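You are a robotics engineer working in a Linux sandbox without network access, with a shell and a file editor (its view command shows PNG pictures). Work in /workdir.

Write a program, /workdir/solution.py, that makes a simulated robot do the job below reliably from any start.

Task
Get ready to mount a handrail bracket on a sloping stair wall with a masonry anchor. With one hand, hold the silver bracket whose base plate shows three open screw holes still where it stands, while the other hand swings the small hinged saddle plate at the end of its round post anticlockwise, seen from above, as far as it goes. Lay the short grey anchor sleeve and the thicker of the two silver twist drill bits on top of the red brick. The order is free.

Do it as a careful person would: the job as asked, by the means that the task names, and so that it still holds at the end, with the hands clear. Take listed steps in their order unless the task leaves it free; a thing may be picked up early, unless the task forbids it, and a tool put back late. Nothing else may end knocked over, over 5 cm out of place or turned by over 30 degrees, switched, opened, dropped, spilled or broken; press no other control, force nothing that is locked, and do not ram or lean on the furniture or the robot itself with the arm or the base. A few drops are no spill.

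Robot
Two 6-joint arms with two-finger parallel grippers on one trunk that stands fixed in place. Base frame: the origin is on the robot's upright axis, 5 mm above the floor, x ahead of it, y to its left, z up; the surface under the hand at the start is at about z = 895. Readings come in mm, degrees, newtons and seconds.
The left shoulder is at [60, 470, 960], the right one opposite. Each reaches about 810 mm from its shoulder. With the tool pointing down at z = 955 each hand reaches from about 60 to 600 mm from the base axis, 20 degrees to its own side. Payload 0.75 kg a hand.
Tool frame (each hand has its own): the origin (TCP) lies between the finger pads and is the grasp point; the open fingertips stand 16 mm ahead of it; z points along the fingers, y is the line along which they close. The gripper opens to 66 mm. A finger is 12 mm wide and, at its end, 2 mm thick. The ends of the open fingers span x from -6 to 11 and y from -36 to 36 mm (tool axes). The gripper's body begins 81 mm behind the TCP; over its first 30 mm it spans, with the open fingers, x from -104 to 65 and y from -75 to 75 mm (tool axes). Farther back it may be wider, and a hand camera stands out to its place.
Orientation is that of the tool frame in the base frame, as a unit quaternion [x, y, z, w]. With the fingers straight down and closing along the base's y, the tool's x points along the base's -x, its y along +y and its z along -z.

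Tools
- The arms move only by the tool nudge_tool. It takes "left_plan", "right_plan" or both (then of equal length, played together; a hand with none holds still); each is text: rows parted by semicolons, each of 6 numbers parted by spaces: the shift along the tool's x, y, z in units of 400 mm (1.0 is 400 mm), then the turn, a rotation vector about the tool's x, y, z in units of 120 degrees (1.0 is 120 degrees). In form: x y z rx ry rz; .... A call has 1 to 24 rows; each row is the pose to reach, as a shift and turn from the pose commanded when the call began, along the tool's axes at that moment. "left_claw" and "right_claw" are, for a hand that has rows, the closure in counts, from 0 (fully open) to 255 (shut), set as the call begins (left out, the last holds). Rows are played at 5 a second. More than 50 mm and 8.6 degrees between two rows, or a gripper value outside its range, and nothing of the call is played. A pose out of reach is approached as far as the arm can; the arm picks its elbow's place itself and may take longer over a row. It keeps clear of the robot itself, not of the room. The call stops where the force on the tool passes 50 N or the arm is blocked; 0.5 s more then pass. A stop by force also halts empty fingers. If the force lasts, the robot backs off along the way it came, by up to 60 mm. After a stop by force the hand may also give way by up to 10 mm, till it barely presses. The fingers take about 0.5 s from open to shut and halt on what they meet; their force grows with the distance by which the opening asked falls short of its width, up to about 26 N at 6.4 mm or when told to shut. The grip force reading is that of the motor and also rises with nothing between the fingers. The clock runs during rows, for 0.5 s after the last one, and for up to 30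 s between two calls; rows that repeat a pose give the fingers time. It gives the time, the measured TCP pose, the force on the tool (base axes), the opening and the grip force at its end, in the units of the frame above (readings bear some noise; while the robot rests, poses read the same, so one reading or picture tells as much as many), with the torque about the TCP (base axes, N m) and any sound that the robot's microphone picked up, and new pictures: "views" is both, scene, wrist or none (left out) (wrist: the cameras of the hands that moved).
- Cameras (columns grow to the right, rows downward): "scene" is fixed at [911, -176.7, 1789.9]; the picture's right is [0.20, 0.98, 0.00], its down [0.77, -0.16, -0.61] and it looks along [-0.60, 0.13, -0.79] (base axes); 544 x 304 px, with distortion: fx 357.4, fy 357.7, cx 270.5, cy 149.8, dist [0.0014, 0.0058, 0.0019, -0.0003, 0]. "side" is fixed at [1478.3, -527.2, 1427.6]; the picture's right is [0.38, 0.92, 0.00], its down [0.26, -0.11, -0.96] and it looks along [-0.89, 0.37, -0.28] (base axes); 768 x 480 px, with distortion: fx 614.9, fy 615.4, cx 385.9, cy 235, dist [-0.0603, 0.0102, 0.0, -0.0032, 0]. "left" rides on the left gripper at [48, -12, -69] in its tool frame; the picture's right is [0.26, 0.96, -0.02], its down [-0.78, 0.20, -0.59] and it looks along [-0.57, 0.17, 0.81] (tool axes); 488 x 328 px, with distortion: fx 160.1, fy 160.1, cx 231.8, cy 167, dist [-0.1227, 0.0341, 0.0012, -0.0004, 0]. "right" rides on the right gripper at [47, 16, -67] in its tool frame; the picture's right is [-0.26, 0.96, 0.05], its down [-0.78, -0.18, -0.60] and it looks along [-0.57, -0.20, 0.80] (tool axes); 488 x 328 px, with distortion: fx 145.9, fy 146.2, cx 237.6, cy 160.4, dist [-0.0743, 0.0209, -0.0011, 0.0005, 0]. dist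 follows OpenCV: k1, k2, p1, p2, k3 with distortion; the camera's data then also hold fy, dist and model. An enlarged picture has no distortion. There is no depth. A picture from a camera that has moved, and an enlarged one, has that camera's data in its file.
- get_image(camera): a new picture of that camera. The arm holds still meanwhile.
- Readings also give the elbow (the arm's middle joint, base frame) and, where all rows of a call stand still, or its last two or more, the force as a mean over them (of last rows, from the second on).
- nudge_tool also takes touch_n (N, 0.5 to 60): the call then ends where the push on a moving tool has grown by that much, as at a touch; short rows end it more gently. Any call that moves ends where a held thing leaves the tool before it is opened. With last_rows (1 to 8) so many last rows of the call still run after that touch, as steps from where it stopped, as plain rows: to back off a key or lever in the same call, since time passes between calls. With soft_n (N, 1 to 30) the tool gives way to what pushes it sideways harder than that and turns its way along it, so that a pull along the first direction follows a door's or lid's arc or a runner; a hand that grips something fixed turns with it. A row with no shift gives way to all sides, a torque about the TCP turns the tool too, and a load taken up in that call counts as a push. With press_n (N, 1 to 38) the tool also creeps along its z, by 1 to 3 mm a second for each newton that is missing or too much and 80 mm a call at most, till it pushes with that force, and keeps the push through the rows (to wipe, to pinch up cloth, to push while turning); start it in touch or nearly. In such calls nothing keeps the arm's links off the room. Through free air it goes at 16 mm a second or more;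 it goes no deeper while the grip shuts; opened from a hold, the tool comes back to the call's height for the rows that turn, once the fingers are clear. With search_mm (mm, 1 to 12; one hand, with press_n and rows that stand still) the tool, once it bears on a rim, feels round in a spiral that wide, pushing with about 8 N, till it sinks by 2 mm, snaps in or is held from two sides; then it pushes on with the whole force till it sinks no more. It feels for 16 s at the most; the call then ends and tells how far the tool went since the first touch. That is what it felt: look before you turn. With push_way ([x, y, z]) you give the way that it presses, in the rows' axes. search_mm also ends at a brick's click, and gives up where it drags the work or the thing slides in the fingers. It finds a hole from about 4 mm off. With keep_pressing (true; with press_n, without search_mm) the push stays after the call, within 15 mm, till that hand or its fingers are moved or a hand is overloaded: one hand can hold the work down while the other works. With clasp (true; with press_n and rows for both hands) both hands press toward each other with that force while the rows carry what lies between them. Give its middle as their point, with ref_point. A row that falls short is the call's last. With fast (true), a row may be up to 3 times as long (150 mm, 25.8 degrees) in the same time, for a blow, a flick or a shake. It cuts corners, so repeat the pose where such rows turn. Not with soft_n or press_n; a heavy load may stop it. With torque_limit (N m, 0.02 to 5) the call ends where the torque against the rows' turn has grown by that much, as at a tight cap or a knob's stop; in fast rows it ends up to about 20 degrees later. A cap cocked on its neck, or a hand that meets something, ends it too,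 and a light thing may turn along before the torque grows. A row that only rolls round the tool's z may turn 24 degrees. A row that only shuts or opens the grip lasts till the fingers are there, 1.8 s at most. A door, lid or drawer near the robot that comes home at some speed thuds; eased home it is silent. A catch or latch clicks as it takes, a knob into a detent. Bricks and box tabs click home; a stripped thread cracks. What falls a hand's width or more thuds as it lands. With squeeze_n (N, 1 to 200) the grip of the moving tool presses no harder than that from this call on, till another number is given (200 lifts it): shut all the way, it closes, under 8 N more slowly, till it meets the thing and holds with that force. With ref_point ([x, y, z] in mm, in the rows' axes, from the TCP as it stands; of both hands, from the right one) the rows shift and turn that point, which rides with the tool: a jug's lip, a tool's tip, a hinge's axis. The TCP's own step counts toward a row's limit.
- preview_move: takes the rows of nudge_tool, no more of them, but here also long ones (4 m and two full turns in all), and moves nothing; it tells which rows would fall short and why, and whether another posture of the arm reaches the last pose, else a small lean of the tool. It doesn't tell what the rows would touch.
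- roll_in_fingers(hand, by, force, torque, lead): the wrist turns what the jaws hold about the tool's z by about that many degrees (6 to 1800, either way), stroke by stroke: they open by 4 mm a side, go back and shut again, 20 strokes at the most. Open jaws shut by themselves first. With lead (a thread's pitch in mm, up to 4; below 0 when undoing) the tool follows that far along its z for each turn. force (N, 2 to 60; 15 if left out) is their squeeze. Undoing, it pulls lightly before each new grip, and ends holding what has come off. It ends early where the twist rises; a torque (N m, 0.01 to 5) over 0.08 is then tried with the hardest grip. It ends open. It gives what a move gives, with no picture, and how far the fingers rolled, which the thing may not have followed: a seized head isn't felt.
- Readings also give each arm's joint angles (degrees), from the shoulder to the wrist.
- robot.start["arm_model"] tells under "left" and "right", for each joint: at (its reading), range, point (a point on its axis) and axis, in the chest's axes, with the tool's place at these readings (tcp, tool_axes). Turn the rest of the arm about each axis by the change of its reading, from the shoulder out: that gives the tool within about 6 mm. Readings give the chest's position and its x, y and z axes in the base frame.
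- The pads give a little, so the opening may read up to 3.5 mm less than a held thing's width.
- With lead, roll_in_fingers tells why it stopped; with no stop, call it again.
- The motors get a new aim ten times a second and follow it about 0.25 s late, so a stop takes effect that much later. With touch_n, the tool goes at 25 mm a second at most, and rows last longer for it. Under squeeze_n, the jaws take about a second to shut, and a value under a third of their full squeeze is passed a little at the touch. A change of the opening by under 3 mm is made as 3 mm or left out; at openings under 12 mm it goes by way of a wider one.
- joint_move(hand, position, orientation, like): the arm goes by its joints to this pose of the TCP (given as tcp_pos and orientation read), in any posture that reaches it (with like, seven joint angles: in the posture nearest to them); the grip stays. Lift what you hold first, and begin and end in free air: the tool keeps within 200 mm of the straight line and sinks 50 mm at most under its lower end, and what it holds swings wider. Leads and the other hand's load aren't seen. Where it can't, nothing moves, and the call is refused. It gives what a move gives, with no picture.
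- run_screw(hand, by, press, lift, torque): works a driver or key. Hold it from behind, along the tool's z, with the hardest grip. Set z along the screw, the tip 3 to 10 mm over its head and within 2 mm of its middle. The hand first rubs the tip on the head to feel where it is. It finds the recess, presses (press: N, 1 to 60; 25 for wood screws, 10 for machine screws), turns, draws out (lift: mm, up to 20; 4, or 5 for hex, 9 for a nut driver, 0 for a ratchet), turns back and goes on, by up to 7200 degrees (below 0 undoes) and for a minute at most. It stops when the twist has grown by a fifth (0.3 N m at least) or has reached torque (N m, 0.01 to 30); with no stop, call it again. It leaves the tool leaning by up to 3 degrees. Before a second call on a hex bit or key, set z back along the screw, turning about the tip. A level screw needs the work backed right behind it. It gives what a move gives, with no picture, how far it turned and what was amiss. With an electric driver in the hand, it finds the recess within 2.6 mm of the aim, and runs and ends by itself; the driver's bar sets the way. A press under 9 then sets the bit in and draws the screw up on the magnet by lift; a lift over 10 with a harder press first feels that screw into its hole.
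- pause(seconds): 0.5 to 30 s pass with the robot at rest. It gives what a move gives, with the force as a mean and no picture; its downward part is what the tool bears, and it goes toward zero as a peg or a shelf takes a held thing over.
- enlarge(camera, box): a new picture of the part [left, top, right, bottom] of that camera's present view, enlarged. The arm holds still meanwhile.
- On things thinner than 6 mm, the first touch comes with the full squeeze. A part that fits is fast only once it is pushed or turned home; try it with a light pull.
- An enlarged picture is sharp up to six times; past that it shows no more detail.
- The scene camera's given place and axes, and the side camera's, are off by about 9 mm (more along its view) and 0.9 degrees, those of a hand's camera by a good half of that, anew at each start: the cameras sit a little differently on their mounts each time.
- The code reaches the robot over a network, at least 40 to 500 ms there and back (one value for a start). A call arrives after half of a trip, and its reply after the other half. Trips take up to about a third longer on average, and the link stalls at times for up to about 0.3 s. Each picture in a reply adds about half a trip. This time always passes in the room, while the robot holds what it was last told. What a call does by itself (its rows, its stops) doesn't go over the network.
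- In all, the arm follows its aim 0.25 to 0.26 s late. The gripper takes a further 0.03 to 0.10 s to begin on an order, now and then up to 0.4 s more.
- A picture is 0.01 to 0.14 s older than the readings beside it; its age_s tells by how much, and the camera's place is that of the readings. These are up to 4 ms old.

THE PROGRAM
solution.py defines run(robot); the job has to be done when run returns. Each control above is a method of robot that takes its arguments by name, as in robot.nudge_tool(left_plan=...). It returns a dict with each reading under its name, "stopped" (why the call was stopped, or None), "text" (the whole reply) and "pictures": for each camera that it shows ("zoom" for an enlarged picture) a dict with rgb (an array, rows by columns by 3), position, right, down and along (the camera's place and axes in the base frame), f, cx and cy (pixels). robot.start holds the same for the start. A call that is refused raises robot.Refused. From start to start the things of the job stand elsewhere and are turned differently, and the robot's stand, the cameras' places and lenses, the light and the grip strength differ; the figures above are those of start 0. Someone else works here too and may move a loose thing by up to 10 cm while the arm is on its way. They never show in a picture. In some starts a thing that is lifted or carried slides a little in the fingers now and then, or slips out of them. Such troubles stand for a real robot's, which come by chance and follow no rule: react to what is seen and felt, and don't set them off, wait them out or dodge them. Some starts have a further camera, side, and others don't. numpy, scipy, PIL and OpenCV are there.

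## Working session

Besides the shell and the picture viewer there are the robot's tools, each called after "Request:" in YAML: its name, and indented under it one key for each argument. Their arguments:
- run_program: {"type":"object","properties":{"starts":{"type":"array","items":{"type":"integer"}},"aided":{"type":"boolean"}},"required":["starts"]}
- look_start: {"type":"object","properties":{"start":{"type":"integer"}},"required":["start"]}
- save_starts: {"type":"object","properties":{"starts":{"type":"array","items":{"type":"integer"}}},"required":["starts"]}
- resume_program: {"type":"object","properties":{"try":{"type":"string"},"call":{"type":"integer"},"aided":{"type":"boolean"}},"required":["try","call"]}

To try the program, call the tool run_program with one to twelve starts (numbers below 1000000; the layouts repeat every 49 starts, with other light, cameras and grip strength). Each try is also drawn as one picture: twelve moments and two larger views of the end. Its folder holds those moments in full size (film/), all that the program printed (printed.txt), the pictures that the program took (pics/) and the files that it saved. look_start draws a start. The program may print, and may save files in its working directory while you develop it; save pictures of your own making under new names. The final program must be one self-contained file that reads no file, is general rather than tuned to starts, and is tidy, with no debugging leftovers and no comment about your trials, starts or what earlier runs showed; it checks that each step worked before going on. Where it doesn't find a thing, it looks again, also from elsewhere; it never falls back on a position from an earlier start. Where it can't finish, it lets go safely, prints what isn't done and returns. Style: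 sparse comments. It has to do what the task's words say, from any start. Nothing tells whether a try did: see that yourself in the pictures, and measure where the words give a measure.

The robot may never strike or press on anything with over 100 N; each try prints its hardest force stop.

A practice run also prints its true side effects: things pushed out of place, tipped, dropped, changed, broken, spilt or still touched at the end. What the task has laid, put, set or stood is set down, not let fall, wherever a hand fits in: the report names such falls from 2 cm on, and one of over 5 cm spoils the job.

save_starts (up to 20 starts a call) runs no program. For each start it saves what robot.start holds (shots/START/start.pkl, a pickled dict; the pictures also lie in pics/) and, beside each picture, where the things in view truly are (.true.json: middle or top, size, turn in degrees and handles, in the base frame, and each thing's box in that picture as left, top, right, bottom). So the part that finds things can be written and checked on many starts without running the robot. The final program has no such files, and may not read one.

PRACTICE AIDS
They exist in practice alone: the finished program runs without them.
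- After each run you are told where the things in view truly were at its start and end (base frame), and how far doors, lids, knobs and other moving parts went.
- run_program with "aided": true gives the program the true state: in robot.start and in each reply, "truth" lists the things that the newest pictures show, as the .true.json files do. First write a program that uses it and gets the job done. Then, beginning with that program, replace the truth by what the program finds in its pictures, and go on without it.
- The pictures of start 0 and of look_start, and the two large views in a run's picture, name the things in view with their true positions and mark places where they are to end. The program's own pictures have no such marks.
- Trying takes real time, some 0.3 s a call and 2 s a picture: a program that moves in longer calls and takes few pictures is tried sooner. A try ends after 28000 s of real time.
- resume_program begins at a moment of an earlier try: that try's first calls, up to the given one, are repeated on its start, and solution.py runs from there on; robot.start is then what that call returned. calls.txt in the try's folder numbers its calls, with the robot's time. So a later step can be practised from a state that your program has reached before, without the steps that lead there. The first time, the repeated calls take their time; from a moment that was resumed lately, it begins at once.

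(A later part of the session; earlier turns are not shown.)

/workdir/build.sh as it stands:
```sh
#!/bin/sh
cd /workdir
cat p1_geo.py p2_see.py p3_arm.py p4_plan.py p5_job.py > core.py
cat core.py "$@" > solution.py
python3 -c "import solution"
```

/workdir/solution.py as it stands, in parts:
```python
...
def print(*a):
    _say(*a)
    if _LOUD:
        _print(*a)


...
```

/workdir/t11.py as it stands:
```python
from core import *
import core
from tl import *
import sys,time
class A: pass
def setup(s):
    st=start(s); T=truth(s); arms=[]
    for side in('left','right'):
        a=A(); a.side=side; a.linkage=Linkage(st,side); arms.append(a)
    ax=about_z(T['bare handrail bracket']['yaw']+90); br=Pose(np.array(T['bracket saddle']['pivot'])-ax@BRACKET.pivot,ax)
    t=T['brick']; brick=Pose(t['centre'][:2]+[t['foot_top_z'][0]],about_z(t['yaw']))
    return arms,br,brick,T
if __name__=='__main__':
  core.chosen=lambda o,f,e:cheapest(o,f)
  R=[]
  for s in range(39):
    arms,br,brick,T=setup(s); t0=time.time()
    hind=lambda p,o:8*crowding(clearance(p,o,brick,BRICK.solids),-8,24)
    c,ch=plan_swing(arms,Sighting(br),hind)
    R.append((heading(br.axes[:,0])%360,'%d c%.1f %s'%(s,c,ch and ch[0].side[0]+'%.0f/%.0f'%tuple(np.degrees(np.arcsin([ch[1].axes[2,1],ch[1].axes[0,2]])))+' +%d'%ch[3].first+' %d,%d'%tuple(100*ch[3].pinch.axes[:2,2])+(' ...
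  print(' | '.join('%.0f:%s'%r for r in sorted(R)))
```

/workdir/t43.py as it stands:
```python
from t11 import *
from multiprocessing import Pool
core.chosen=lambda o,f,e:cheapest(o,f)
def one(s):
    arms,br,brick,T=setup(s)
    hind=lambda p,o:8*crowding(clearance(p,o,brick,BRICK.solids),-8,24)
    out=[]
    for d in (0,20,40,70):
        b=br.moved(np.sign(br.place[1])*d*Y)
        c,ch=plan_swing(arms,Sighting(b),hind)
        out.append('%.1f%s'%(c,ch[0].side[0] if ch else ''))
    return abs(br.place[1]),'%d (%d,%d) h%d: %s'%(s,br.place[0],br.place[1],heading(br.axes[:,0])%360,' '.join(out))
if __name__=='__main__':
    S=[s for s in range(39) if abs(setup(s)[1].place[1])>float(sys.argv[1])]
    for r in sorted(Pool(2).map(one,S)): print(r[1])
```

Request:
run_program:
  starts: [183,232,281,330]
  aided: true

```text
start 183: the program ran to its end; ended at 89 s after 63 calls; force stops 0; side effects: none; picture: runs/044_start183/film.png
truly, at the start (base frame, mm): bare handrail bracket middle [382.0, 203.0, 932.0], turned -139.0 degrees; bracket saddle middle [425.0, 153.0, 961.0], turned to -0.0 degrees (shut -40.0, open 40.0); lead anchor middle [497.0, 291.0, 899.0], turned -118.0 degrees; brick middle [657.0, 283.0, 927.0], turned 92.0 degrees; thick masonry bit middle [525.0, 264.0, 899.0], turned -34.0 degrees; drill speed slider middle [472.0, -352.0, 1138.0], slid to 0.0 (shut 0.0, open 12.0); hammer drill middle [479.0, -350.0, 1035.0], turned 108.0 degrees; drill direction switch middle [494.0, -345.0, 1075.0], slid to -0.0 (shut -5.0, open 5.0); drill trigger middle [511.0, -340.0, 1057.0], slid to -0.0 (shut 0.0, open 8.0); drill mode collar middle [534.0, -332.0, 1105.0], turned to 45.0 degrees (shut 0.0, open 90.0); safety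 goggles middle [422.0, -553.0, 929.0], turned 103.0 degrees; drill chuck middle [565.0, -321.0, 1105.0], turned to 0.0 degrees (shut 0.0, open 150.0); pointed pan-head screw middle [494.0, 337.0, 899.0], turned 23.0 degrees; battery pack middle [501.0, -343.0, 920.0], turned 108.0 degrees; pack release button middle [556.0, -324.0, 914.0], turned to -0.0 degrees (shut 0.0, open 12.0); machine screw middle [566.0, 105.0, 899.0], turned 81.0 degrees
truly, at the end (base frame, mm): bare handrail bracket middle [381.0, 204.0, 932.0], turned -139.0 degrees; bracket saddle middle [426.0, 157.0, 961.0], turned to 40.0 degrees (shut -40.0, open 40.0); lead anchor middle [497.0, 291.0, 899.0], turned -118.0 degrees; brick middle [657.0, 283.0, 927.0], turned 92.0 degrees; thick masonry bit middle [525.0, 264.0, 899.0], turned -34.0 degrees; drill speed slider middle [472.0, -352.0, 1138.0], slid to 0.0 (shut 0.0, open 12.0); hammer drill middle [479.0, -350.0, 1035.0], turned 108.0 degrees; drill direction switch middle [494.0, -345.0, 1075.0], slid to -0.0 (shut -5.0, open 5.0); drill mode collar middle [534.0, -332.0, 1105.0], turned to 45.0 degrees (shut 0.0, open 90.0); drill trigger middle [511.0, -340.0, 1057.0], slid to -0.0 (shut 0.0, open 8.0); drill chuck middle [565.0, -321.0, 1105.0], turned to 0.0 degrees (shut 0.0, open 150.0); battery pack middle [501.0, -343.0, 920.0], turned 108.0 degrees; pointed pan-head screw middle [494.0, 337.0, 899.0], turned 23.0 degrees; safety goggles middle [422.0, -553.0, 929.0], turned 103.0 degrees; pack release button middle [556.0, -324.0, 914.0], turned to -0.0 degrees (shut 0.0, open 12.0)
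truly, parts that move: bracket saddle turns from -40 (shut) to 40 (open) degrees: -0 at the start, -0 to 40 on the way, 40 at the end; drill speed slider slides from 0 (shut) to 12 (open) mm: 0 at the start, 0 to 0 on the way, 0 at the end; drill direction switch slides from -5 (shut) to 5 (open) mm: -0 at the start, -0 to -0 on the way, -0 at the end; drill trigger slides from 0 (shut) to 8 (open) mm: -0 at the start, -0 to -0 on the way, -0 at the end; drill mode collar turns from 0 (shut) to 90 (open) degrees: 45 at the start, 45 to 45 on the way, 45 at the end; drill chuck turns from 0 (shut) to 150 (open) degrees: 0 at the start, 0 to 0 on the way, 0 at the end; pack release button turns from 0 (shut) to 12 (open) degrees: -0 at the start, -0 to -0 on the way, -0 at the end

start 232: the program ran to its end; ended at 100 s after 73 calls; force stops 0; side effects: none; picture: runs/044_start232/film.png
truly, at the start (base frame, mm): bare handrail bracket middle [382.0, 203.0, 932.0], turned -139.0 degrees; bracket saddle middle [425.0, 153.0, 961.0], turned to -0.0 degrees (shut -40.0, open 40.0); lead anchor middle [497.0, 291.0, 899.0], turned -118.0 degrees; brick middle [657.0, 283.0, 927.0], turned 92.0 degrees; thick masonry bit middle [525.0, 264.0, 899.0], turned -34.0 degrees; drill speed slider middle [472.0, -352.0, 1138.0], slid to 0.0 (shut 0.0, open 12.0); hammer drill middle [479.0, -350.0, 1035.0], turned 108.0 degrees; drill direction switch middle [494.0, -345.0, 1075.0], slid to -0.0 (shut -5.0, open 5.0); drill trigger middle [511.0, -340.0, 1057.0], slid to -0.0 (shut 0.0, open 8.0); drill mode collar middle [534.0, -332.0, 1105.0], turned to 45.0 degrees (shut 0.0, open 90.0); safety goggles middle [422.0, -553.0, 929.0], turned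 103.0 degrees; drill chuck middle [565.0, -321.0, 1105.0], turned to 0.0 degrees (shut 0.0, open 150.0); pointed pan-head screw middle [494.0, 337.0, 899.0], turned 23.0 degrees; battery pack middle [501.0, -343.0, 920.0], turned 108.0 degrees; pack release button middle [556.0, -324.0, 914.0], turned to -0.0 degrees (shut 0.0, open 12.0); covered handrail bracket middle [656.0, -533.0, 932.0], turned -162.0 degrees
truly, at the end (base frame, mm): bare handrail bracket middle [380.0, 204.0, 932.0], turned -137.0 degrees; bracket saddle middle [427.0, 159.0, 961.0], turned to 40.0 degrees (shut -40.0, open 40.0); lead anchor middle [497.0, 291.0, 899.0], turned -118.0 degrees; brick middle [657.0, 283.0, 927.0], turned 92.0 degrees; thick masonry bit middle [525.0, 264.0, 899.0], turned -34.0 degrees; drill speed slider middle [472.0, -352.0, 1138.0], slid to 0.0 (shut 0.0, open 12.0); hammer drill middle [479.0, -350.0, 1035.0], turned 108.0 degrees; drill direction switch middle [494.0, -345.0, 1075.0], slid to -0.0 (shut -5.0, open 5.0); drill trigger middle [511.0, -340.0, 1057.0], slid to -0.0 (shut 0.0, open 8.0); drill mode collar middle [534.0, -332.0, 1105.0], turned to 45.0 degrees (shut 0.0, open 90.0); drill chuck middle [565.0, -321.0, 1105.0], turned to 0.0 degrees (shut 0.0, open 150.0); battery pack middle [501.0, -343.0, 920.0], turned 108.0 degrees; pointed pan-head screw middle [494.0, 337.0, 899.0], turned 23.0 degrees; safety goggles middle [422.0, -553.0, 929.0], turned 103.0 degrees; pack release button middle [556.0, -324.0, 914.0], turned to -0.0 degrees (shut 0.0, open 12.0)
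truly, parts that move: bracket saddle turns from -40 (shut) to 40 (open) degrees: -0 at the start, -0 to 40 on the way, 40 at the end; drill speed slider slides from 0 (shut) to 12 (open) mm: 0 at the start, 0 to 0 on the way, 0 at the end; drill direction switch slides from -5 (shut) to 5 (open) mm: -0 at the start, -0 to -0 on the way, -0 at the end; drill trigger slides from 0 (shut) to 8 (open) mm: -0 at the start, -0 to -0 on the way, -0 at the end; drill mode collar turns from 0 (shut) to 90 (open) degrees: 45 at the start, 45 to 45 on the way, 45 at the end; drill chuck turns from 0 (shut) to 150 (open) degrees: 0 at the start, 0 to 0 on the way, 0 at the end; pack release button turns from 0 (shut) to 12 (open) degrees: -0 at the start, -0 to -0 on the way, -0 at the end

start 281: the program ran to its end; ended at 134 s after 94 calls; force stops 0; side effects: none; picture: runs/044_start281/film.png
truly, at the start (base frame, mm): bare handrail bracket middle [382.0, 203.0, 932.0], turned -139.0 degrees; bracket saddle middle [425.0, 153.0, 961.0], turned to -0.0 degrees (shut -40.0, open 40.0); lead anchor middle [497.0, 291.0, 899.0], turned -118.0 degrees; brick middle [657.0, 283.0, 927.0], turned 92.0 degrees; thick masonry bit middle [525.0, 264.0, 899.0], turned -34.0 degrees; drill speed slider middle [472.0, -352.0, 1138.0], slid to 0.0 (shut 0.0, open 12.0); hammer drill middle [479.0, -350.0, 1035.0], turned 108.0 degrees; drill direction switch middle [494.0, -345.0, 1075.0], slid to -0.0 (shut -5.0, open 5.0); drill trigger middle [511.0, -340.0, 1057.0], slid to -0.0 (shut 0.0, open 8.0); drill mode collar middle [534.0, -332.0, 1105.0], turned to 45.0 degrees (shut 0.0, open 90.0); safety goggles middle [422.0, -553.0, 929.0], turned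 103.0 degrees; drill chuck middle [565.0, -321.0, 1105.0], turned to 0.0 degrees (shut 0.0, open 150.0); battery pack middle [501.0, -343.0, 920.0], turned 108.0 degrees; pointed pan-head screw middle [494.0, 337.0, 899.0], turned 23.0 degrees; pack release button middle [556.0, -324.0, 914.0], turned to -0.0 degrees (shut 0.0, open 12.0); covered handrail bracket middle [656.0, -533.0, 932.0], turned -162.0 degrees
truly, at the end (base frame, mm): bare handrail bracket middle [379.0, 203.0, 932.0], turned -135.0 degrees; bracket saddle middle [427.0, 159.0, 961.0], turned to 40.0 degrees (shut -40.0, open 40.0); lead anchor middle [497.0, 291.0, 899.0], turned -118.0 degrees; brick middle [657.0, 283.0, 927.0], turned 92.0 degrees; thick masonry bit middle [525.0, 264.0, 899.0], turned -34.0 degrees; drill speed slider middle [472.0, -352.0, 1138.0], slid to 0.0 (shut 0.0, open 12.0); hammer drill middle [479.0, -350.0, 1035.0], turned 108.0 degrees; drill direction switch middle [494.0, -345.0, 1075.0], slid to -0.0 (shut -5.0, open 5.0); drill mode collar middle [534.0, -332.0, 1105.0], turned to 45.0 degrees (shut 0.0, open 90.0); drill trigger middle [511.0, -340.0, 1057.0], slid to -0.0 (shut 0.0, open 8.0); drill chuck middle [565.0, -321.0, 1105.0], turned to 0.0 degrees (shut 0.0, open 150.0); battery pack middle [501.0, -343.0, 920.0], turned 108.0 degrees; pointed pan-head screw middle [494.0, 337.0, 899.0], turned 23.0 degrees; safety goggles middle [422.0, -553.0, 929.0], turned 103.0 degrees; pack release button middle [556.0, -324.0, 914.0], turned to -0.0 degrees (shut 0.0, open 12.0)
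truly, parts that move: bracket saddle turns from -40 (shut) to 40 (open) degrees: -0 at the start, -0 to 40 on the way, 40 at the end; drill speed slider slides from 0 (shut) to 12 (open) mm: 0 at the start, 0 to 0 on the way, 0 at the end; drill direction switch slides from -5 (shut) to 5 (open) mm: -0 at the start, -0 to -0 on the way, -0 at the end; drill trigger slides from 0 (shut) to 8 (open) mm: -0 at the start, -0 to -0 on the way, -0 at the end; drill mode collar turns from 0 (shut) to 90 (open) degrees: 45 at the start, 45 to 45 on the way, 45 at the end; drill chuck turns from 0 (shut) to 150 (open) degrees: 0 at the start, 0 to 0 on the way, 0 at the end; pack release button turns from 0 (shut) to 12 (open) degrees: -0 at the start, -0 to -0 on the way, -0 at the end

start 330: the program ran to its end; ended at 93 s after 73 calls; force stops 0; side effects: none; picture: runs/044_start330/film.png
truly, at the start (base frame, mm): bare handrail bracket middle [382.0, 203.0, 932.0], turned -139.0 degrees; bracket saddle middle [425.0, 153.0, 961.0], turned to 0.0 degrees (shut -40.0, open 40.0); lead anchor middle [497.0, 291.0, 899.0], turned -118.0 degrees; brick middle [657.0, 283.0, 927.0], turned 92.0 degrees; thick masonry bit middle [525.0, 264.0, 899.0], turned -34.0 degrees; drill speed slider middle [472.0, -352.0, 1138.0], slid to 0.0 (shut 0.0, open 12.0); hammer drill middle [479.0, -350.0, 1035.0], turned 108.0 degrees; drill trigger middle [511.0, -340.0, 1057.0], slid to -0.0 (shut 0.0, open 8.0); drill mode collar middle [534.0, -332.0, 1105.0], turned to 45.0 degrees (shut 0.0, open 90.0); safety goggles middle [422.0, -553.0, 929.0], turned 103.0 degrees; pointed pan-head screw middle [494.0, 337.0, 899.0], turned 23.0 degrees;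 drill chuck middle [565.0, -321.0, 1105.0], turned to 0.0 degrees (shut 0.0, open 150.0); battery pack middle [501.0, -343.0, 920.0], turned 108.0 degrees; pack release button middle [556.0, -324.0, 914.0], turned to -0.0 degrees (shut 0.0, open 12.0); blow-out pump middle [414.0, 745.0, 916.0], turned -180.0 degrees; covered handrail bracket middle [656.0, -533.0, 932.0], turned -162.0 degrees
truly, at the end (base frame, mm): bare handrail bracket middle [378.0, 201.0, 932.0], turned -136.0 degrees; bracket saddle middle [426.0, 156.0, 961.0], turned to 40.0 degrees (shut -40.0, open 40.0); lead anchor middle [497.0, 291.0, 899.0], turned -118.0 degrees; brick middle [657.0, 283.0, 927.0], turned 92.0 degrees; thick masonry bit middle [525.0, 264.0, 899.0], turned -34.0 degrees; drill speed slider middle [472.0, -352.0, 1138.0], slid to 0.0 (shut 0.0, open 12.0); hammer drill middle [479.0, -350.0, 1035.0], turned 108.0 degrees; drill mode collar middle [534.0, -332.0, 1105.0], turned to 45.0 degrees (shut 0.0, open 90.0); drill trigger middle [511.0, -340.0, 1057.0], slid to -0.0 (shut 0.0, open 8.0); drill chuck middle [565.0, -321.0, 1105.0], turned to 0.0 degrees (shut 0.0, open 150.0); battery pack middle [501.0, -343.0, 920.0], turned 108.0 degrees; pointed pan-head screw middle [494.0, 337.0, 899.0], turned 23.0 degrees; safety goggles middle [422.0, -553.0, 929.0], turned 103.0 degrees; pack release button middle [556.0, -324.0, 914.0], turned to -0.0 degrees (shut 0.0, open 12.0)
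truly, parts that move: bracket saddle turns from -40 (shut) to 40 (open) degrees: 0 at the start, 0 to 40 on the way, 40 at the end; drill speed slider slides from 0 (shut) to 12 (open) mm: 0 at the start, 0 to 0 on the way, 0 at the end; drill trigger slides from 0 (shut) to 8 (open) mm: -0 at the start, -0 to -0 on the way, -0 at the end; drill mode collar turns from 0 (shut) to 90 (open) degrees: 45 at the start, 45 to 45 on the way, 45 at the end; drill chuck turns from 0 (shut) to 150 (open) degrees: 0 at the start, 0 to 0 on the way, 0 at the end; pack release button turns from 0 (shut) to 12 (open) degrees: -0 at the start, -0 to -0 on the way, -0 at the end
```

```bash
cd /workdir && sed -i 's/^ *core.chosen=.*$//' t11.py t43.py && ./build.sh && cat > un.py <<'E'
import ast,re,collections
s=open('solution.py').read(); t=ast.parse(s)
words=collections.Counter(re.findall(r'[A-Za-z_]\w*',s))
names=set()
for n in ast.walk(t):
    if isinstance(n,(ast.FunctionDef,ast.ClassDef)): names.add(n.name)
    if isinstance(n,ast.Name) and isinstance(n.ctx,ast.Store): names.add(n.id)
    if isinstance(n,ast.Attribute) and isinstance(n.ctx,ast.Store): names.add(n.attr)
    if isinstance(n,ast.alias): names.add(n.asname or n.name)
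    if isinstance(n,ast.arg): names.add(n.arg)
print('unused',[n for n in names if words[n]<2])
print('long',[(i+1,len(l)) for i,l in enumerate(s.split('\n')) if len(l)>125], len(s.split('\n')))
E
python3 un.py; grep -n -i -E "truth|open\(|pickle|debug|dbg" solution.py; cat p1_geo.py
```

```text
unused ['__matmul__', '__call__', 'run']
long [(400, 128), (577, 136), (792, 126), (968, 133), (1098, 131), (1125, 130), (1204, 126)] 1578
"""Swing the handrail bracket's saddle to its stop, then lay the anchor sleeve and the thick bit on the brick.

Lengths are in mm, angles in degrees. Things are found by fitting their outlines to the edges in a picture.
"""
from collections import Counter
from contextlib import suppress
from copy import copy
from dataclasses import dataclass, replace
from functools import lru_cache
from itertools import chain, product

import cv2
import numpy as np
from scipy.spatial import ConvexHull
from scipy.spatial.transform import Rotation

X, Y, Z = np.eye(3)


class Trouble(Exception):
    pass


class Hopeless(Trouble):
    pass


# Geometry

def turn(vector):
    return Rotation.from_rotvec(vector, degrees=True).as_matrix()


def turn_of(matrix):
    return Rotation.from_matrix(matrix).as_rotvec(degrees=True)


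def about_z(angle):
    c, s = np.cos(np.radians(angle)), np.sin(np.radians(angle))
    return np.array([[c, -s, 0], [s, c, 0], [0, 0, 1]])


def about_y(angle):
    c, s = np.cos(np.radians(angle)), np.sin(np.radians(angle))
    return np.array([[c, 0, s], [0, 1, 0], [-s, 0, c]])


def heading(v):
    return np.degrees(np.arctan2(v[1], v[0]))


def size(v):
    return float(np.linalg.norm(v))


def unit(v):
    return v / np.maximum(np.linalg.norm(v, axis=-1, keepdims=True), 1e-9)


class Pose:
    def __init__(self, place=(0, 0, 0), axes=np.eye(3)):
        self.place, self.axes = np.array(place, float), axes

    @staticmethod
    def putting(point, place, axes):
        """The pose with these axes that has its own point at place."""
        return Pose(place - axes @ point, axes)

    def __call__(self, points):
        return np.asarray(points) @ self.axes.T + self.place

    def __matmul__(self, other):
        return Pose(self(other.place), self.axes @ other.axes)

    def local(self, points):
        return (points - self.place) @ self.axes

    def inverse(self):
        return Pose(-self.place @ self.axes, self.axes.T)

    def moved(self, shift):
        return Pose(self.place + shift, self.axes)

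    def swung(self, angle):
        return Pose(self.place, about_z(angle) @ self.axes)

    def level(self):
        return Pose(self.place, about_z(heading(self.axes[:, 0])))


class Solid:
    """The convex hull of some corners."""

    def __init__(self, corners):
        self.corners = np.array(corners, float)
        hull = ConvexHull(self.corners)
        self.planes = np.unique(hull.equations.round(5), axis=0)
        blends = np.array([b for b in product(range(5), repeat=3) if sum(b) == 4]) / 4
        self.skin = np.unique((blends @ self.corners[hull.simplices]).reshape(-1, 3).round(1), axis=0)

    def heights(self, points):
        return points @ self.planes[:, :3].T + self.planes[:, 3]

    def gap(self, points):
        return self.heights(points).max(-1).min()

    def hides(self, points, eye, margin=0.0):
        start = self.heights(points) - margin
        rise = self.heights(eye) - margin - start
        crossing = -start / np.where(rise == 0, 1e-9, rise)
        entry = np.where(rise < 0, crossing, 0).max(-1)
        leave = np.where(rise >= 0, crossing, 1).min(-1)
        return np.maximum(entry, 0) < np.minimum(leave, 1)


def box(xs, ys, zs):
    return Solid(list(product(xs, ys, zs)))


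def line(a, b, count):
    a, b = np.array(a, float), np.array(b, float)
    return a + np.outer((np.arange(count) + 0.5) / count, b - a), np.tile(unit(b - a), (count, 1))


def arc(centre, first, second, angles):
    c, s = np.cos(np.radians(angles))[:, None], np.sin(np.radians(angles))[:, None]
    return centre + c * first + s * second, unit(c * second - s * first)


def join(curves):
    """Points, tangents and part names of (name, curve) pairs."""
    return (np.vstack([c[0] for _, c in curves]), np.vstack([c[1] for _, c in curves]),
            np.concatenate([[name] * len(c[0]) for name, c in curves]))


# The hand, in its tool frame

FULL_OPENING = 66.0
TIP = np.array([3.2, 0, 16])
LENS = np.array([49, 0, -67])
DOWN = np.diag([1.0, -1, -1])
HAND_BODY = [box((-38, 38), (-76, 76), (-118, -81)), box((-45, 45), (-45, 45), (-235, -118)),
             box((-110, -38), (-30, 30), (-155, -94)), box((30, 68), (-32, 32), (-105, -55))]


@lru_cache(maxsize=None)
def fingers(opening):
    sections = [(16, (-1.8, 8.2), (0, 1.2)), (-36, (-20, 19), (4.5, 24)), (-81, (-20, 19), (4.5, 24))]
    return [Solid([(x, s * (opening / 2 + y), z) for z, xs, ys in sections for x in xs for y in ys])
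            for s in (-1, 1)]


def hand_solids(opening):
    return fingers(round(opening)) + HAND_BODY


def skin_of(solids):
    return np.vstack([solid.skin for solid in solids])


def clearance(pose, solids, other_pose, others):
    theirs = pose.local(other_pose(skin_of(others)))
    ours = other_pose.local(pose(skin_of(solids)))
    return min([solid.gap(theirs) for solid in solids] + [other.gap(ours) for other in others])
```

```bash
cd /workdir && cat p2_see.py | head -300
```

```text
# Pictures

class View:
    def __init__(self, picture, shift=0.0, blockers=(), cast=1):
        self.rgb = (picture['rgb'] / cast).astype(np.float32)
        self.eye = np.array(picture['position']) + shift
        self.axes = np.column_stack([picture['right'], picture['down'], picture['along']])
        self.focal = picture['f']
        self.centre = np.array([picture['cx'], picture['cy']])
        self.bend = picture.get('dist', [0, 0])[:2]
        self.shape = np.array(self.rgb.shape[1::-1])
        self.blockers = list(blockers)
        grey = self.rgb.mean(2)
        white = np.maximum(np.median(self.rgb[grey >= np.percentile(grey, 75)], axis=0), 40)
        self.cast = white / white.mean()
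        self.paint(grey * 200 / white.mean())

    def paint(self, grey):
        self.grey = blurred(grey.astype(np.float32), 0.8)
        self.slope = np.dstack([cv2.Sobel(self.grey, -1, 1, 0), cv2.Sobel(self.grey, -1, 0, 1)]) / 8
        self.plain = morphed((np.abs(self.slope).sum(2) < 3).astype(np.uint8), cv2.MORPH_ERODE, 41)
        self.fields = {}

    def repainted(self, grey):
        other = copy(self)
        other.paint(grey)
        return other

    def project(self, points):
        local = (points - self.eye) @ self.axes
        flat = local[..., :2] / np.maximum(local[..., 2:], 1.0)
        if any(self.bend):
            r2 = np.minimum((flat ** 2).sum(-1, keepdims=True), 4)
            flat = flat * (1 + self.bend[0] * r2 + self.bend[1] * r2 ** 2)
        return flat * self.focal + self.centre

    def scale(self, point):
        return self.focal / max((point - self.eye) @ self.axes[:, 2], 30)

    def normals(self, points, tangents):
        along = unit(self.project(points + 0.1 * tangents) - self.project(points))
        return along[:, ::-1] * [-1, 1]

    def shows(self, points):
        pixels = self.project(points)
        shown = ((pixels > 1) & (pixels < self.shape - 2)).all(-1)
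        for pose, solids, margin in self.blockers:
            local, eye = pose.local(points), pose.local(self.eye)
            for solid in solids:
                shown &= ~solid.hides(local, eye, margin)
        return shown

    def field(self, blur):
        """Edge directions as doubled angles, of length near 1 where an edge is clear."""
        step = max(round(3 * np.log2(blur)), -1)
        if step not in self.fields:
            blur = 2 ** (step / 3)
            gx, gy = cv2.split(self.slope)
            a, b, energy = (blurred(m, blur) for m in (gx * gx - gy * gy, 2 * gx * gy, gx * gx + gy * gy))
            self.fields[step] = np.dstack([a, b]) / (energy + 9 / max(blur, 1) ** 0.5)[..., None]
        return self.fields[step]

    def agreement(self, points, tangents, shifts, blur):
        """How well an edge runs along each outline point, for each shift of the outline: -1 to 1."""
        nx, ny = self.normals(points, tangents).T
        seen = sample(self.field(blur * self.scale(points.mean(0))), self.project(points + shifts[:, None]))
        return seen[..., 0] * (nx * nx - ny * ny) + seen[..., 1] * 2 * nx * ny

    def snap(self, points, tangents, reach):
        """The nearest strong edge across each outline point: pixels, normals and weights."""
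        reach = max(reach * self.scale(points.mean(0)), 2)
        pixels, normals = self.project(points), self.normals(points, tangents)
        steps = np.linspace(-reach, reach, 41)
        slope = sample(self.slope, pixels[:, None] + normals[:, None] * steps[:, None])
        across = np.abs((slope * normals[:, None]).sum(-1))
        strength = np.maximum(3 * across - 2 * np.linalg.norm(slope, axis=-1), 0)
        peaks = np.zeros_like(strength)
        peaks[:, 1:-1] = strength[:, 1:-1] * (across[:, 1:-1] >= np.maximum(across[:, 2:], across[:, :-2]))
        best = (np.sqrt(peaks) * np.exp(-0.6 * (steps / reach) ** 2)).argmax(1)
        weights = np.clip(peaks[np.arange(len(best)), best] / 4 - 0.25, 0, 1)
        return pixels + normals * steps[best, None], normals, weights


def sample(image, pixels):
    pixels = np.clip(pixels, -10, 10000).astype(np.float32)
    parts = np.array_split(pixels, len(pixels) // 30000 + 1)
    return np.concatenate([cv2.remap(image, part, None, cv2.INTER_LINEAR) for part in parts])


def blurred(image, radius):
    return cv2.GaussianBlur(image, (0, 0), radius)


def morphed(image, operation, diameter):
    return cv2.morphologyEx(image, operation, cv2.getStructuringElement(cv2.MORPH_ELLIPSE, (diameter, diameter)))


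def ramp(value, none, full):
    return np.clip((value - none) / (full - none), 0, 1)


def redness(rgb):
    r, g, b = cv2.split(blurred(rgb, 1))
    return ramp((r - np.maximum(g, b)) / (r + 15), 0.14, 0.28)


@dataclass
class Sighting:
    pose: Pose
    angle: float = 0.0
    score: float = 0.0
    on_red: bool = False
    roomiest: float = 0.0
    decoys: tuple = ()


def best(sightings):
    return max(sightings, key=lambda sighting: sighting.score)


class Shape:
    """A thing whose outline can be found in a view. Its origin is on the surface under its middle."""
    name = ''
    middle = np.zeros(3)
    radius = 0.0
    solids = ()
    bulky = True
    symmetry = 360
    grain = 3.0
    detail = 1.0
    tries = 4
    least_score = 0.5

    def outline(self, eye, angle):
        raise NotImplementedError

    def bent(self, points, parts, angle):
        return points

    def hinged(self, view, sighting):
        return sighting

    def likeness(self, view, sighting):
        return 1.0

    def shown_outline(self, view, sighting):
        points, tangents, parts = self.outline(sighting.pose.local(view.eye), sighting.angle)
        shown = view.shows(sighting.pose(points))
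        return points[shown], tangents[shown], parts[shown], shown.mean()

    def proposals(self, view, guess, reach, swing, rises):
        cells = int(np.ceil(reach * 5 / size(guess.pose.place - view.eye)))
        half = reach / cells
        ticks = np.linspace(-half, half, int(2 * half / self.grain) + 2)
        shifts = np.array(list(product(ticks, ticks, rises)))
        swing = min(swing, self.symmetry / 2)
        yaws = np.linspace(-swing, swing, 2 * int(np.radians(swing) * self.radius / self.grain / 1.6 + 0.5) + 1)
        found = []
        centres = (2 * np.arange(cells) + 1) * half - reach
        for dx, dy in product(centres, centres):
            centre = guess.pose.moved([dx, dy, 0])
            likely = shifts[self.likely(view, centre(self.middle) + shifts)]
            found += [self.best_shifted(view, replace(guess, pose=centre.swung(yaw)), likely) for yaw in yaws if len(likely)]
        kept = []
        ends = np.array([X, -X]) * self.radius
        for one in sorted(found, key=lambda s: -s.score):
            if all(size(one.pose(ends) - other.pose(ends)) > 4 * self.grain for other in kept):
                kept.append(one)
            if len(kept) == self.tries * min(cells, 3):
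                break
        return kept

    def likely(self, view, middles):
        pixels = view.project(middles)
        return ((pixels > -50) & (pixels < view.shape + 50)).all(1) & (sample(view.plain, pixels[:, None])[:, 0] < 1)

    def best_shifted(self, view, sighting, shifts):
        scores = self.rough_scores(view, sighting, shifts)
        return replace(sighting, pose=sighting.pose.moved(shifts[scores.argmax()]), score=scores.max())

    def rough_scores(self, view, sighting, shifts):
        pose = sighting.pose
        points, tangents, _ = self.outline(pose.local(view.eye), sighting.angle)
        return view.agreement(pose(points[::2]), tangents[::2] @ pose.axes.T, shifts, 0.45 * self.grain).mean(1)

    def refine(self, view, sighting, prior, spread):
        """Gauss-Newton fit of pose and angle; spread tells how far each may be from the prior."""
        for reach in np.array([2, 1.3, 0.8, 0.5, 0.4]) * self.grain:
            points, tangents, parts, _ = self.shown_outline(view, sighting)
            if len(points) < 16:
                return replace(sighting, score=0.0)
            pose = sighting.pose
            scale = view.scale(pose(self.middle))
            pixels, normals, weights = view.snap(pose(points), tangents @ pose.axes.T, reach)
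            noise = (0.3 * scale + 0.4) * np.sqrt(len(points) / 30)
            offset = np.r_[pose(self.middle) - prior.pose(self.middle), turn_of(pose.axes @ prior.pose.axes.T),
                           sighting.angle - prior.angle]

            def changed(x):
                return Pose.putting(self.middle, pose(self.middle) + x[:3], turn(x[3:6]) @ pose.axes)

            def misses(x):
                return ((view.project(changed(x)(self.bent(points, parts, x[6]))) - pixels) * normals).sum(1)

            x = np.zeros(7)
            miss = misses(x)
            slopes = np.column_stack([misses(d) - miss for d in 0.1 * np.eye(7)]) / 0.1
            firm = 1 / np.square(spread)
            for _ in range(6):
                trust = weights / (1 + ((miss + slopes @ x) / max(0.3 * reach * scale, 0.7)) ** 2) / noise ** 2
                x = -np.linalg.solve((slopes.T * trust) @ slopes + np.diag(firm), slopes.T @ (trust * miss) + firm * offset)
            sighting = Sighting(changed(x), sighting.angle + x[6])
        return self.judged(view, sighting)

    def agreement(self, view, sighting):
        points, tangents, parts, share = self.shown_outline(view, sighting)
        if len(points) < 16:
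            return np.zeros(len(points)), parts, 0.0
        pose = sighting.pose
        return view.agreement(pose(points), tangents @ pose.axes.T, np.zeros((1, 3)), 0.15 * self.grain)[0], parts, share

    def judged(self, view, sighting):
        agreement, _, share = self.agreement(view, sighting)
        return replace(sighting, score=share and agreement.mean() * self.likeness(view, sighting) * min(1, share / 0.5))

    def confirms(self, view, sighting):
        return sighting.score > self.least_score

    def find(self, view, guess, reach, swing, height):
        """The best sighting within reach and swing of the guess, given the doubt in its height."""
        def fit(start):
            prior = replace(start, pose=start.pose.moved((guess.pose.place - start.pose.place) * Z))
            fitted = self.refine(view, start, prior, np.array([100, 100, height, slope, slope, 400, 30]))
            return replace(fitted, score=fitted.score * (1 - 0.1 * size(fitted.pose.place - guess.pose.place) / max(reach, 60)))

        slope, rises = min(height, 3), height * np.arange(-2, 3) if height > 5 else (0,)
        seen = best([fit(fit(one)) for one in [guess] + self.proposals(view, guess, reach, swing, rises)])
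        gaze = unit(seen.pose(self.middle) - view.eye)
        nudges = np.vstack([view.axes.T[:2], 2 * gaze, 4 * gaze]) * self.grain
        for _ in range(3):
            start = best([seen, fit(self.hinged(view, seen))])
            seen = best([start] + [fit(replace(start, pose=start.pose.moved(nudge))) for nudge in (*nudges, *-nudges)])
            if seen.score < start.score + 0.01:
                break
        return seen


class Fingertips(Shape):
    name = 'fingertips'
    middle = TIP
    radius = 45
    grain = 1.2

    def outline(self, eye, angle):
        curves = []
        for s in (-1, 1):
            edges = [((7.2, 0, 16), (-0.8, 0, 16), 8), ((-2.15, 0.09, 15), (-9.5, 2, -6), 14),
                     ((8.4, 1.45, 15), (11.8, 8.95, -2), 14)]
            for a, b, count in edges:
                a, b = ((np.array(p) + Y * FULL_OPENING / 2) * [1, s, 1] for p in (a, b))
                curves.append(('finger', line(a, b, count)))
        return join(curves)

    def contrasts(self, view, tool, shifts):
        """How much lighter it is just outside the outline than just inside, for each shift: 0 to 1."""
        points, tangents, _ = self.outline(None, 0)
        pixels, normals = view.project(tool(points) + shifts[:, None]), view.normals(tool(points), tangents @ tool.axes.T)
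        cores = tool(np.sign(points) * [0, FULL_OPENING / 2 + 4, 0])
        outward = np.sign(((view.project(tool(points)) - view.project(cores)) * normals).sum(1, keepdims=True))
        step = 1.2 * view.scale(tool(TIP)) * outward * normals
        return ramp(sample(view.grey, pixels + step) / (sample(view.grey, pixels - step) + 5), 1, 1.5).mean(1)

    def rough_scores(self, view, sighting, shifts):
        return super().rough_scores(view, sighting, shifts) + self.contrasts(view, sighting.pose, shifts)

    def likeness(self, view, sighting):
        return self.contrasts(view, sighting.pose, np.zeros((1, 3)))[0]

    def locate(self, view, tool):
        """The hand's pose as its own camera sees it."""
        across, along = np.arange(-14, 14.1, 1.0), np.arange(-30, 30.1, 2.0)
        shifts = np.array(list(product(across, across, along))) @ view.axes.T
        guess = self.best_shifted(view, Sighting(tool), shifts)
        return self.refine(view, guess, guess, np.array([50, 50, 50, 0.01, 0.01, 0.01, 1]))


class Bracket(Shape):
    """x runs along the post to the saddle; the angle is the saddle's, anticlockwise."""
    name = 'bracket'
    middle = np.array([10.0, 0, 40])
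    radius = 70
    pivot = np.array([61.0, 0, 66])
    rail = np.array([25.3, 0, 0])
    stop = 40.0
    post = Solid([(x, 8 * np.cos(a), 66 + 8 * np.sin(a)) for x in (-18, 55) for a in np.arange(12) * np.pi / 6])
    upright = box((-17, 6), (-6, 6), (6, 60))
    plate = box((-55, 20.3), (-23.6, 23.6), (0, 6.4))
    hinge = box((55, 65), (-5, 5), (59, 73))
    solids = [post, upright, plate, box((55, 78), (-17, 17), (51, 81))]
```

```bash
cd /workdir && cat p2_see.py | tail -n +301
```

```text
    def __init__(self, holder=None):
        self.holder, self.least_score = holder, 0.33 if holder else 0.5

    def saddle(self, angle):
        return Pose(self.pivot, about_z(angle))

    def bent(self, points, parts, angle):
        return np.where((parts == 'saddle')[:, None], self.saddle(angle)(points - self.pivot), points)

    def hinged(self, view, sighting):
        return best([self.judged(view, replace(sighting, angle=angle)) for angle in np.linspace(-self.stop, self.stop, 17)])

    def outline(self, eye, angle):
        saddle = self.saddle(angle)
        curves = [('saddle', (saddle(points), tangents @ saddle.axes.T)) for points, tangents in self.saddle_edges()]
        curves += [('post', edge) for edge in self.post_edges(eye)] + [('plate', edge) for edge in self.plate_edges(eye)]
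        curves += [('hole', arc(np.array([x, y, 6.2]), 6.1 * X, 6.1 * Y, np.arange(0, 360, 36)))
                   for x, y in ((7.7, 16.2), (7.7, -16.2), (-43.5, 0))]
        points, tangents, parts = join(curves)
        shown = ~self.hides(points, eye, saddle)
        return points[shown], tangents[shown], parts[shown]

    def saddle_edges(self):
        yield line((-4.3, -4, 7.3), (-4.3, 4, 7.3), 4)
        for s in (-1, 1):
            yield line((-3.8, s * 4.5, 7.3), (3, s * 4.5, 7.3), 4)
            for radius in (19.8, 22.3):
                rim = self.rail - radius * about_y(s * 41)[:, 0]
                yield line(rim - 12.5 * Y, rim + 12.5 * Y, 10)
                yield arc(self.rail + s * 13 * Y, -radius * X, radius * Z, np.linspace(-37, 37, 8))

    def post_edges(self, eye):
        across = (eye - self.pivot) * [0, 1, 1]
        front, flank, ahead = 7.9 * unit(across), 7.9 * np.cross(unit(across), X), 7.9 / max(size(across), 9)
        for s in (-1, 1):
            rim = self.pivot * Z + ahead * front + s * np.sqrt(1 - ahead ** 2) * flank
            yield line(rim - 17 * X, rim + 54 * X, 20)
        for x in (-17.8, 49.4, 54.8):
            yield arc(self.pivot * Z + x * X, front, flank, np.linspace(-65, 65, 6))

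    @staticmethod
    def plate_edges(eye):
        for s in (-1, 1):
            z = 6.2 * (s * eye[1] < 23.4)
            yield line((-50, s * 23.4, z), (15.3, s * 23.4, z), 16)
        for x, far in ((-55.2, eye[0] > -55.2), (20.4, eye[0] < 20.4)):
            yield line((x, -18.6, 6.2 * far), (x, 18.6, 6.2 * far), 12)

    def hides(self, points, eye, saddle):
        lifted = points + 1.5 * unit(eye - points)
        hidden = np.any([solid.hides(lifted, eye, -0.7) for solid in (self.post, self.upright, self.hinge)], axis=0)
        ray = saddle.local(lifted[:, None] + unit(eye - points)[:, None] * np.arange(0, 130, 1.5)[:, None]) - self.rail
        x, y, z = np.moveaxis(ray, -1, 0)
        hidden |= ((np.abs(np.hypot(x, z) - 21.05) < 1.15) & (np.abs(y) < 12.9) & (np.abs(z) < -0.86 * x)).any(1)
        for solid in hand_solids(14) if self.holder else ():
            hidden |= solid.hides(self.holder.local(points), self.holder.local(eye), 2)
        return hidden

    def confirms(self, view, sighting):
        """Only the bare bracket shows its screw holes."""
        agreement, parts, _ = self.agreement(view, sighting)
        return super().confirms(view, sighting) and agreement[parts == 'hole'].sum() > 0.25 * max(sum(parts == 'hole'), 8)


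class Brick(Shape):
    name = 'brick'
    height = 65.0
    middle = np.array([0, 0, 40.0])
    radius = 125
    solids = [box((-107, 107), (-51, 51), (0, height))]
    symmetry = 180
    grain = 6.0
    detail = 0.5

    def outline(self, eye, angle):
        half = np.array([106.5, 50, self.height / 2])
        centre = half * Z
        curves = []
        for k, a, b in product(range(3), (-1, 1), (-1, 1)):
            along, first, second = np.roll(np.eye(3), -k, 0) * [[1], [a], [b]]
            facing = [(eye - centre - n * half) @ n > 0 for n in (first, second)]
            if facing[0] != facing[1]:
                middle, reach = centre + (first + second) * half, along * (half - 4)
                curves.append(('edge', line(middle - reach, middle + reach, int(half[k] / 3.5))))
        return join(curves)

    def likely(self, view, middles):
        return (sample(view.grey, view.project(middles[:, None]))[:, 0] > 100) | ~view.shows(middles)

    def rough_scores(self, view, sighting, shifts):
        points = sighting.pose(self.outline(sighting.pose.local(view.eye), 0)[0][::2])
        inner = points + 0.15 * (points.mean(0) - points)
        filled = sample(view.grey, view.project(inner + shifts[:, None])).mean(1) / 200
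        return super().rough_scores(view, sighting, shifts) + 0.5 * filled

    def likeness(self, view, sighting):
        top = sighting.pose(list(product(np.linspace(-95, 95, 12), np.linspace(-40, 40, 6), [self.height])))
        top = top[view.shows(top)]
        if len(top) < 10:
            return 0.0
        return min(1, sample(view.grey, view.project(top)[None]).mean() / 170)

    def find(self, view, *args):
        return super().find(view.repainted(200 * redness(view.rgb)), *args)

    def adjusted(self, view, guess):
        """A close view shows few of its edges, so it may only shift a good guess a little."""
        view = view.repainted(200 * redness(view.rgb))
        starts = [replace(guess, pose=guess.pose @ Pose([0, y, z])) for y in (0, -14, 14) for z in (0, -10, 10)]
        fits = [self.refine(view, start, guess, np.array([6, 12, 6, 2, 2, 5, 1])) for start in starts]
        return best([replace(fit, score=fit.score - (size(fit.pose(self.middle) - guess.pose(self.middle)) / 55) ** 2) for fit in fits])


class Chart:
    """A view redrawn to scale on a level plane, with the patches of fine streaks that bare metal shows."""
    pitch = 0.4

    def __init__(self, view, centre, radius):
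        self.eye, self.corner = view.eye, centre - [radius, radius, 0]
        ticks = self.pitch * np.arange(5 * int(2 * radius / self.pitch / 5))
        grid = self.corner + np.dstack(np.meshgrid(ticks, ticks, 0))
        pixels = view.project(grid)
        shown = view.shows(grid[2::5, 2::5]).repeat(5, 0).repeat(5, 1)
        self.shown = morphed(shown.astype(np.uint8), cv2.MORPH_ERODE, 7)
        self.rgb = sample(view.rgb, pixels)
        self.grey = np.log(sample(view.grey, pixels) + 30)
        # Narrow streaks of red are only mirrored.
        self.red = morphed(redness(self.rgb), cv2.MORPH_OPEN, 17)
        self.gleams = morphed(self.grey, cv2.MORPH_TOPHAT, 9)
        self.amid_red = morphed((self.red > 0.5).astype(np.uint8), cv2.MORPH_BLACKHAT, 35).astype(np.float32)
        contrasts = (morphed(self.grey, cv2.MORPH_CLOSE, n) - morphed(self.grey, cv2.MORPH_OPEN, n) for n in (9, 15))
        self.streaks = [np.maximum(contrast * (1 - self.red), 0.3 * self.amid_red) * self.shown for contrast in contrasts]

    def at(self, image, points):
        return sample(image, (points - self.corner)[..., :2] / self.pitch)

    def patches(self, least, most):
        for streaks, level in product(self.streaks, np.geomspace(0.025, 0.25, 7)):
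            mask = morphed(morphed((streaks > level).astype(np.uint8), cv2.MORPH_CLOSE, 5), cv2.MORPH_OPEN, 7)
            _, labels, stats, _ = cv2.connectedComponentsWithStats(mask)
            for label, (x, y, width, height, count) in enumerate(stats):
                if label and least < count * self.pitch ** 2 < most:
                    rows, columns = np.nonzero(labels[y:y + height, x:x + width] == label)
                    yield self.corner + self.pitch * np.column_stack([columns + x, rows + y, 0 * rows])

    def strips(self, length, width):
        """The straight strips that make up the patches; things that touch share a patch."""
        normals = arc(0 * X, X, Y, np.arange(0, 180, 3))[0]
        for patch in self.patches(0.4 * length * width, 2 * length * width + 1500):
            rest = np.ones(len(patch), bool)
            while rest.sum() * self.pitch ** 2 > 0.35 * length * width:
                offsets = (patch - patch.mean(0)) @ normals.T
                offsets -= offsets.min() - 10
                counts = [np.bincount(row.astype(int), minlength=int(offsets.max()) + 10) for row in offsets[rest][::3].T]
                votes = cv2.GaussianBlur(np.float32(counts), (21, 1), width / 3)
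                angle, offset = np.unravel_index(votes.argmax(), votes.shape)
                inside = np.abs(offsets[:, angle] - offset - 0.5) < width / 2 + 1.5
                rest &= ~inside
                yield patch[inside]


class Rod:
    """A round thing of grey metal that lies along x. Its origin is on the surface under its middle."""
    bulky = False
    detail = 2.8
    least_score = 0.25

    def __init__(self, name, length, width, taper):
        self.name, self.length, self.width, self.taper = name, length, width, taper
        self.middle, self.radius = Z * width / 2, length / 2
        self.core, self.flanks = np.linspace(-0.3, 0.3, 9) * width, np.array([-1, 1]) * (width / 2 + 5)
        self.solids = [box((-length / 2, length / 2), (-width / 2, width / 2), (0, width))]

    def measured(self, chart, strip, height):
        """A strip as a sighting of this rod, scored by its length, its width and its look."""
        def probe(image, xs, ys):
            return chart.at(image, frame(np.dstack(np.meshgrid(xs, ys * slant, 0))))

        frame = Pose(strip.mean(0), about_z(heading(np.linalg.eigh(np.cov(strip[:, :2].T))[1][:, 1])))
        eye, along = frame.local(chart.eye), frame.local(strip)[:, 0]
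        slant = np.hypot(1, eye[1] / eye[2])
        ends = np.array([along.min(), along.max()])
        beyond = ends[:, None] + np.outer([-1, 1], [2.5, 4, 5.5])
        ends += [1, -1] * (0.5 + 0.4 * (self.width - self.taper) * np.abs(eye[0] - ends) / eye[2])
        excess = np.ptp(ends) / self.length - 1
        if abs(excess) > 0.55:
            return Sighting(frame)

        xs, ys = np.arange(ends[0] + 2, ends[1] - 2, chart.pitch), np.arange(-10, 10, chart.pitch)
        on_red = probe(chart.red, xs, self.flanks).mean() > 0.55
        band = self.band(chart, probe, xs, ys, on_red) + 1e-6
        frame = frame.moved(frame.axes[:, 1] * np.average(ys, weights=band) * slant)

        free = np.array([probe(chart.shown, stretch, self.core).all() for stretch in beyond])
        if free.all() or excess > 0:
            doubt = np.hypot(height / eye[2], 0.02 + 0.8 / self.length) * (1 + on_red)
            middle, length_fit = ends.mean(), np.exp(-(excess / doubt) ** 2 / 10)
        else:
            middle = (ends + [self.radius, -self.radius])[free.argmax()]
            length_fit = 0.5 * free.any() * ramp(excess, -0.6, -0.2)
        width_fit = ramp(abs(band.sum() * chart.pitch - self.width - 0.4 + 1.2 * on_red) - self.taper, 2.8, 1.6)
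        strength = np.median(probe(chart.streaks[1], xs, self.core)) + 1e-6
        runs_on = max(probe(chart.streaks[1], stretch, self.core).mean(0).min() for stretch in beyond) / strength
        look = 1 if on_red else self.look(chart, probe, xs, strength, size(eye))
        score = length_fit * width_fit * ramp(runs_on, 0.4, 0.15) * look
        return Sighting(Pose(frame(middle * X) - self.middle, frame.axes), score=score, on_red=on_red)

    @staticmethod
    def band(chart, probe, xs, ys, on_red):
        """Where the metal is across a strip; unlike its shadow, it varies lengthwise."""
        if on_red:
            return ramp(probe(chart.amid_red, xs, ys).mean(1), 0.3, 0.5)
        changes = np.abs(np.gradient(probe(chart.grey, xs, ys), axis=1)) * probe(chart.shown, xs, ys)
        changes = np.minimum(changes, np.percentile(changes, 95)).mean(1)
        return ramp((changes - changes.min()) / (np.ptp(changes) + 1e-6), 0.3, 0.55)

    def look(self, chart, probe, xs, strength, distance):
        """How much a strip looks like grey, gleaming metal on the plain, light bench: 0 to 1."""
        rim = np.linspace(xs[0] - 9, xs[-1] + 9, 30)
        clear = (probe(chart.shown, rim, self.flanks) > 0) & (probe(chart.red, rim, self.flanks) < 0.2)
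        if clear.mean() < 0.3:
            return 0.0
        clutter = np.percentile(probe(chart.streaks[0], rim, self.flanks)[clear], 70) / strength
        dark, light = np.percentile(probe(chart.grey, rim, self.flanks)[clear], [22, 85])
        crosswise, lengthwise = np.abs(np.gradient(probe(chart.grey, xs, np.arange(-7, 8) * chart.pitch))).mean((1, 2))
        grain = crosswise / (lengthwise + 1e-6)
        colour = probe(chart.rgb, xs, self.core).mean((0, 1)) + 1
        by_brick = ramp(probe(chart.red, 2 * rim, 3 * self.flanks).mean(), 0.1, 0.3)
        gleam = np.percentile(probe(chart.gleams, xs, self.core).max(0), 60)
        # It mirrors a brick beside it and, from close by, the dark hand.
        tint = np.ptp(colour) / colour.mean() - 0.15 * by_brick
        shade = probe(chart.grey, xs, self.core).mean() - light + 0.15 * (by_brick + ramp(distance, 330, 130))
        uneven = light - dark - self.length / 400
        return np.prod([ramp(grain, 1.5, 2.6), ramp(grain, 13, 8.5), ramp(strength, 0.05, 0.1), ramp(gleam, 0.02, 0.045),
                        ramp(tint, 0.34, 0.22), ramp(shade, -0.74, -0.5),
                        ramp(clutter, 0.25, 0.12), ramp(uneven, 0.32, 0.12), ramp(np.exp(light) - 30, 115, 155)])

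    def find(self, view, guess, reach, swing, height):
        chart = Chart(view, guess.pose(self.middle), reach + self.radius + 25)
        found = [self.measured(chart, strip, max(height, 9)) for strip in chart.strips(self.length, self.width)]
        found = [one for one in found if one.score > 0 and one.on_red == guess.on_red]
        yaws = [(heading(one.pose.axes[:, 0] @ guess.pose.axes) + 90) % 180 - 90 for one in found]
        found = [one for one, yaw in zip(found, yaws) if abs(yaw) < swing + 8]
        if not found:
            return replace(guess, score=0.0)
        lead = max(found, key=lambda one: one.score / 2 ** sum(size(one.pose.place - decoy) < 25 for decoy in guess.decoys))
        alike = [one for one in found if one.score > 0.8 * lead.score and size(one.pose.place - lead.pose.place) < 12]
        way = sum(one.pose.axes[:, 0] * np.sign(one.pose.axes[:, 0] @ lead.pose.axes[:, 0]) for one in alike)
        way = way if way @ guess.pose.axes[:, 0] >= 0 else -way
        pose = Pose(np.median([one.pose.place for one in alike], axis=0), about_z(heading(way)))
        return replace(lead, pose=pose, roomiest=self.roomiest(chart, pose))

    def roomiest(self, chart, pose):
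        """The place near the middle where the least other metal lies in the fingers' way."""
        def clutter(x):
            beside = np.meshgrid(x + np.arange(-14, 15), np.outer([-1, 1], self.width / 2 + np.arange(6, 17)), 0)
            return (chart.at(chart.streaks[0], pose(np.dstack(beside))) > 0.12).mean() + abs(x) / 2000

        return min(range(-6, 7, 2), key=clutter)

    def confirms(self, view, sighting):
        return sighting.score > 0.55


FINGERTIPS, BRACKET, BRICK = Fingertips(), Bracket(), Brick()
SLEEVE, BIT = Rod('anchor sleeve', 38, 9.8, 2), Rod('thick drill bit', 102, 8, 0)
```

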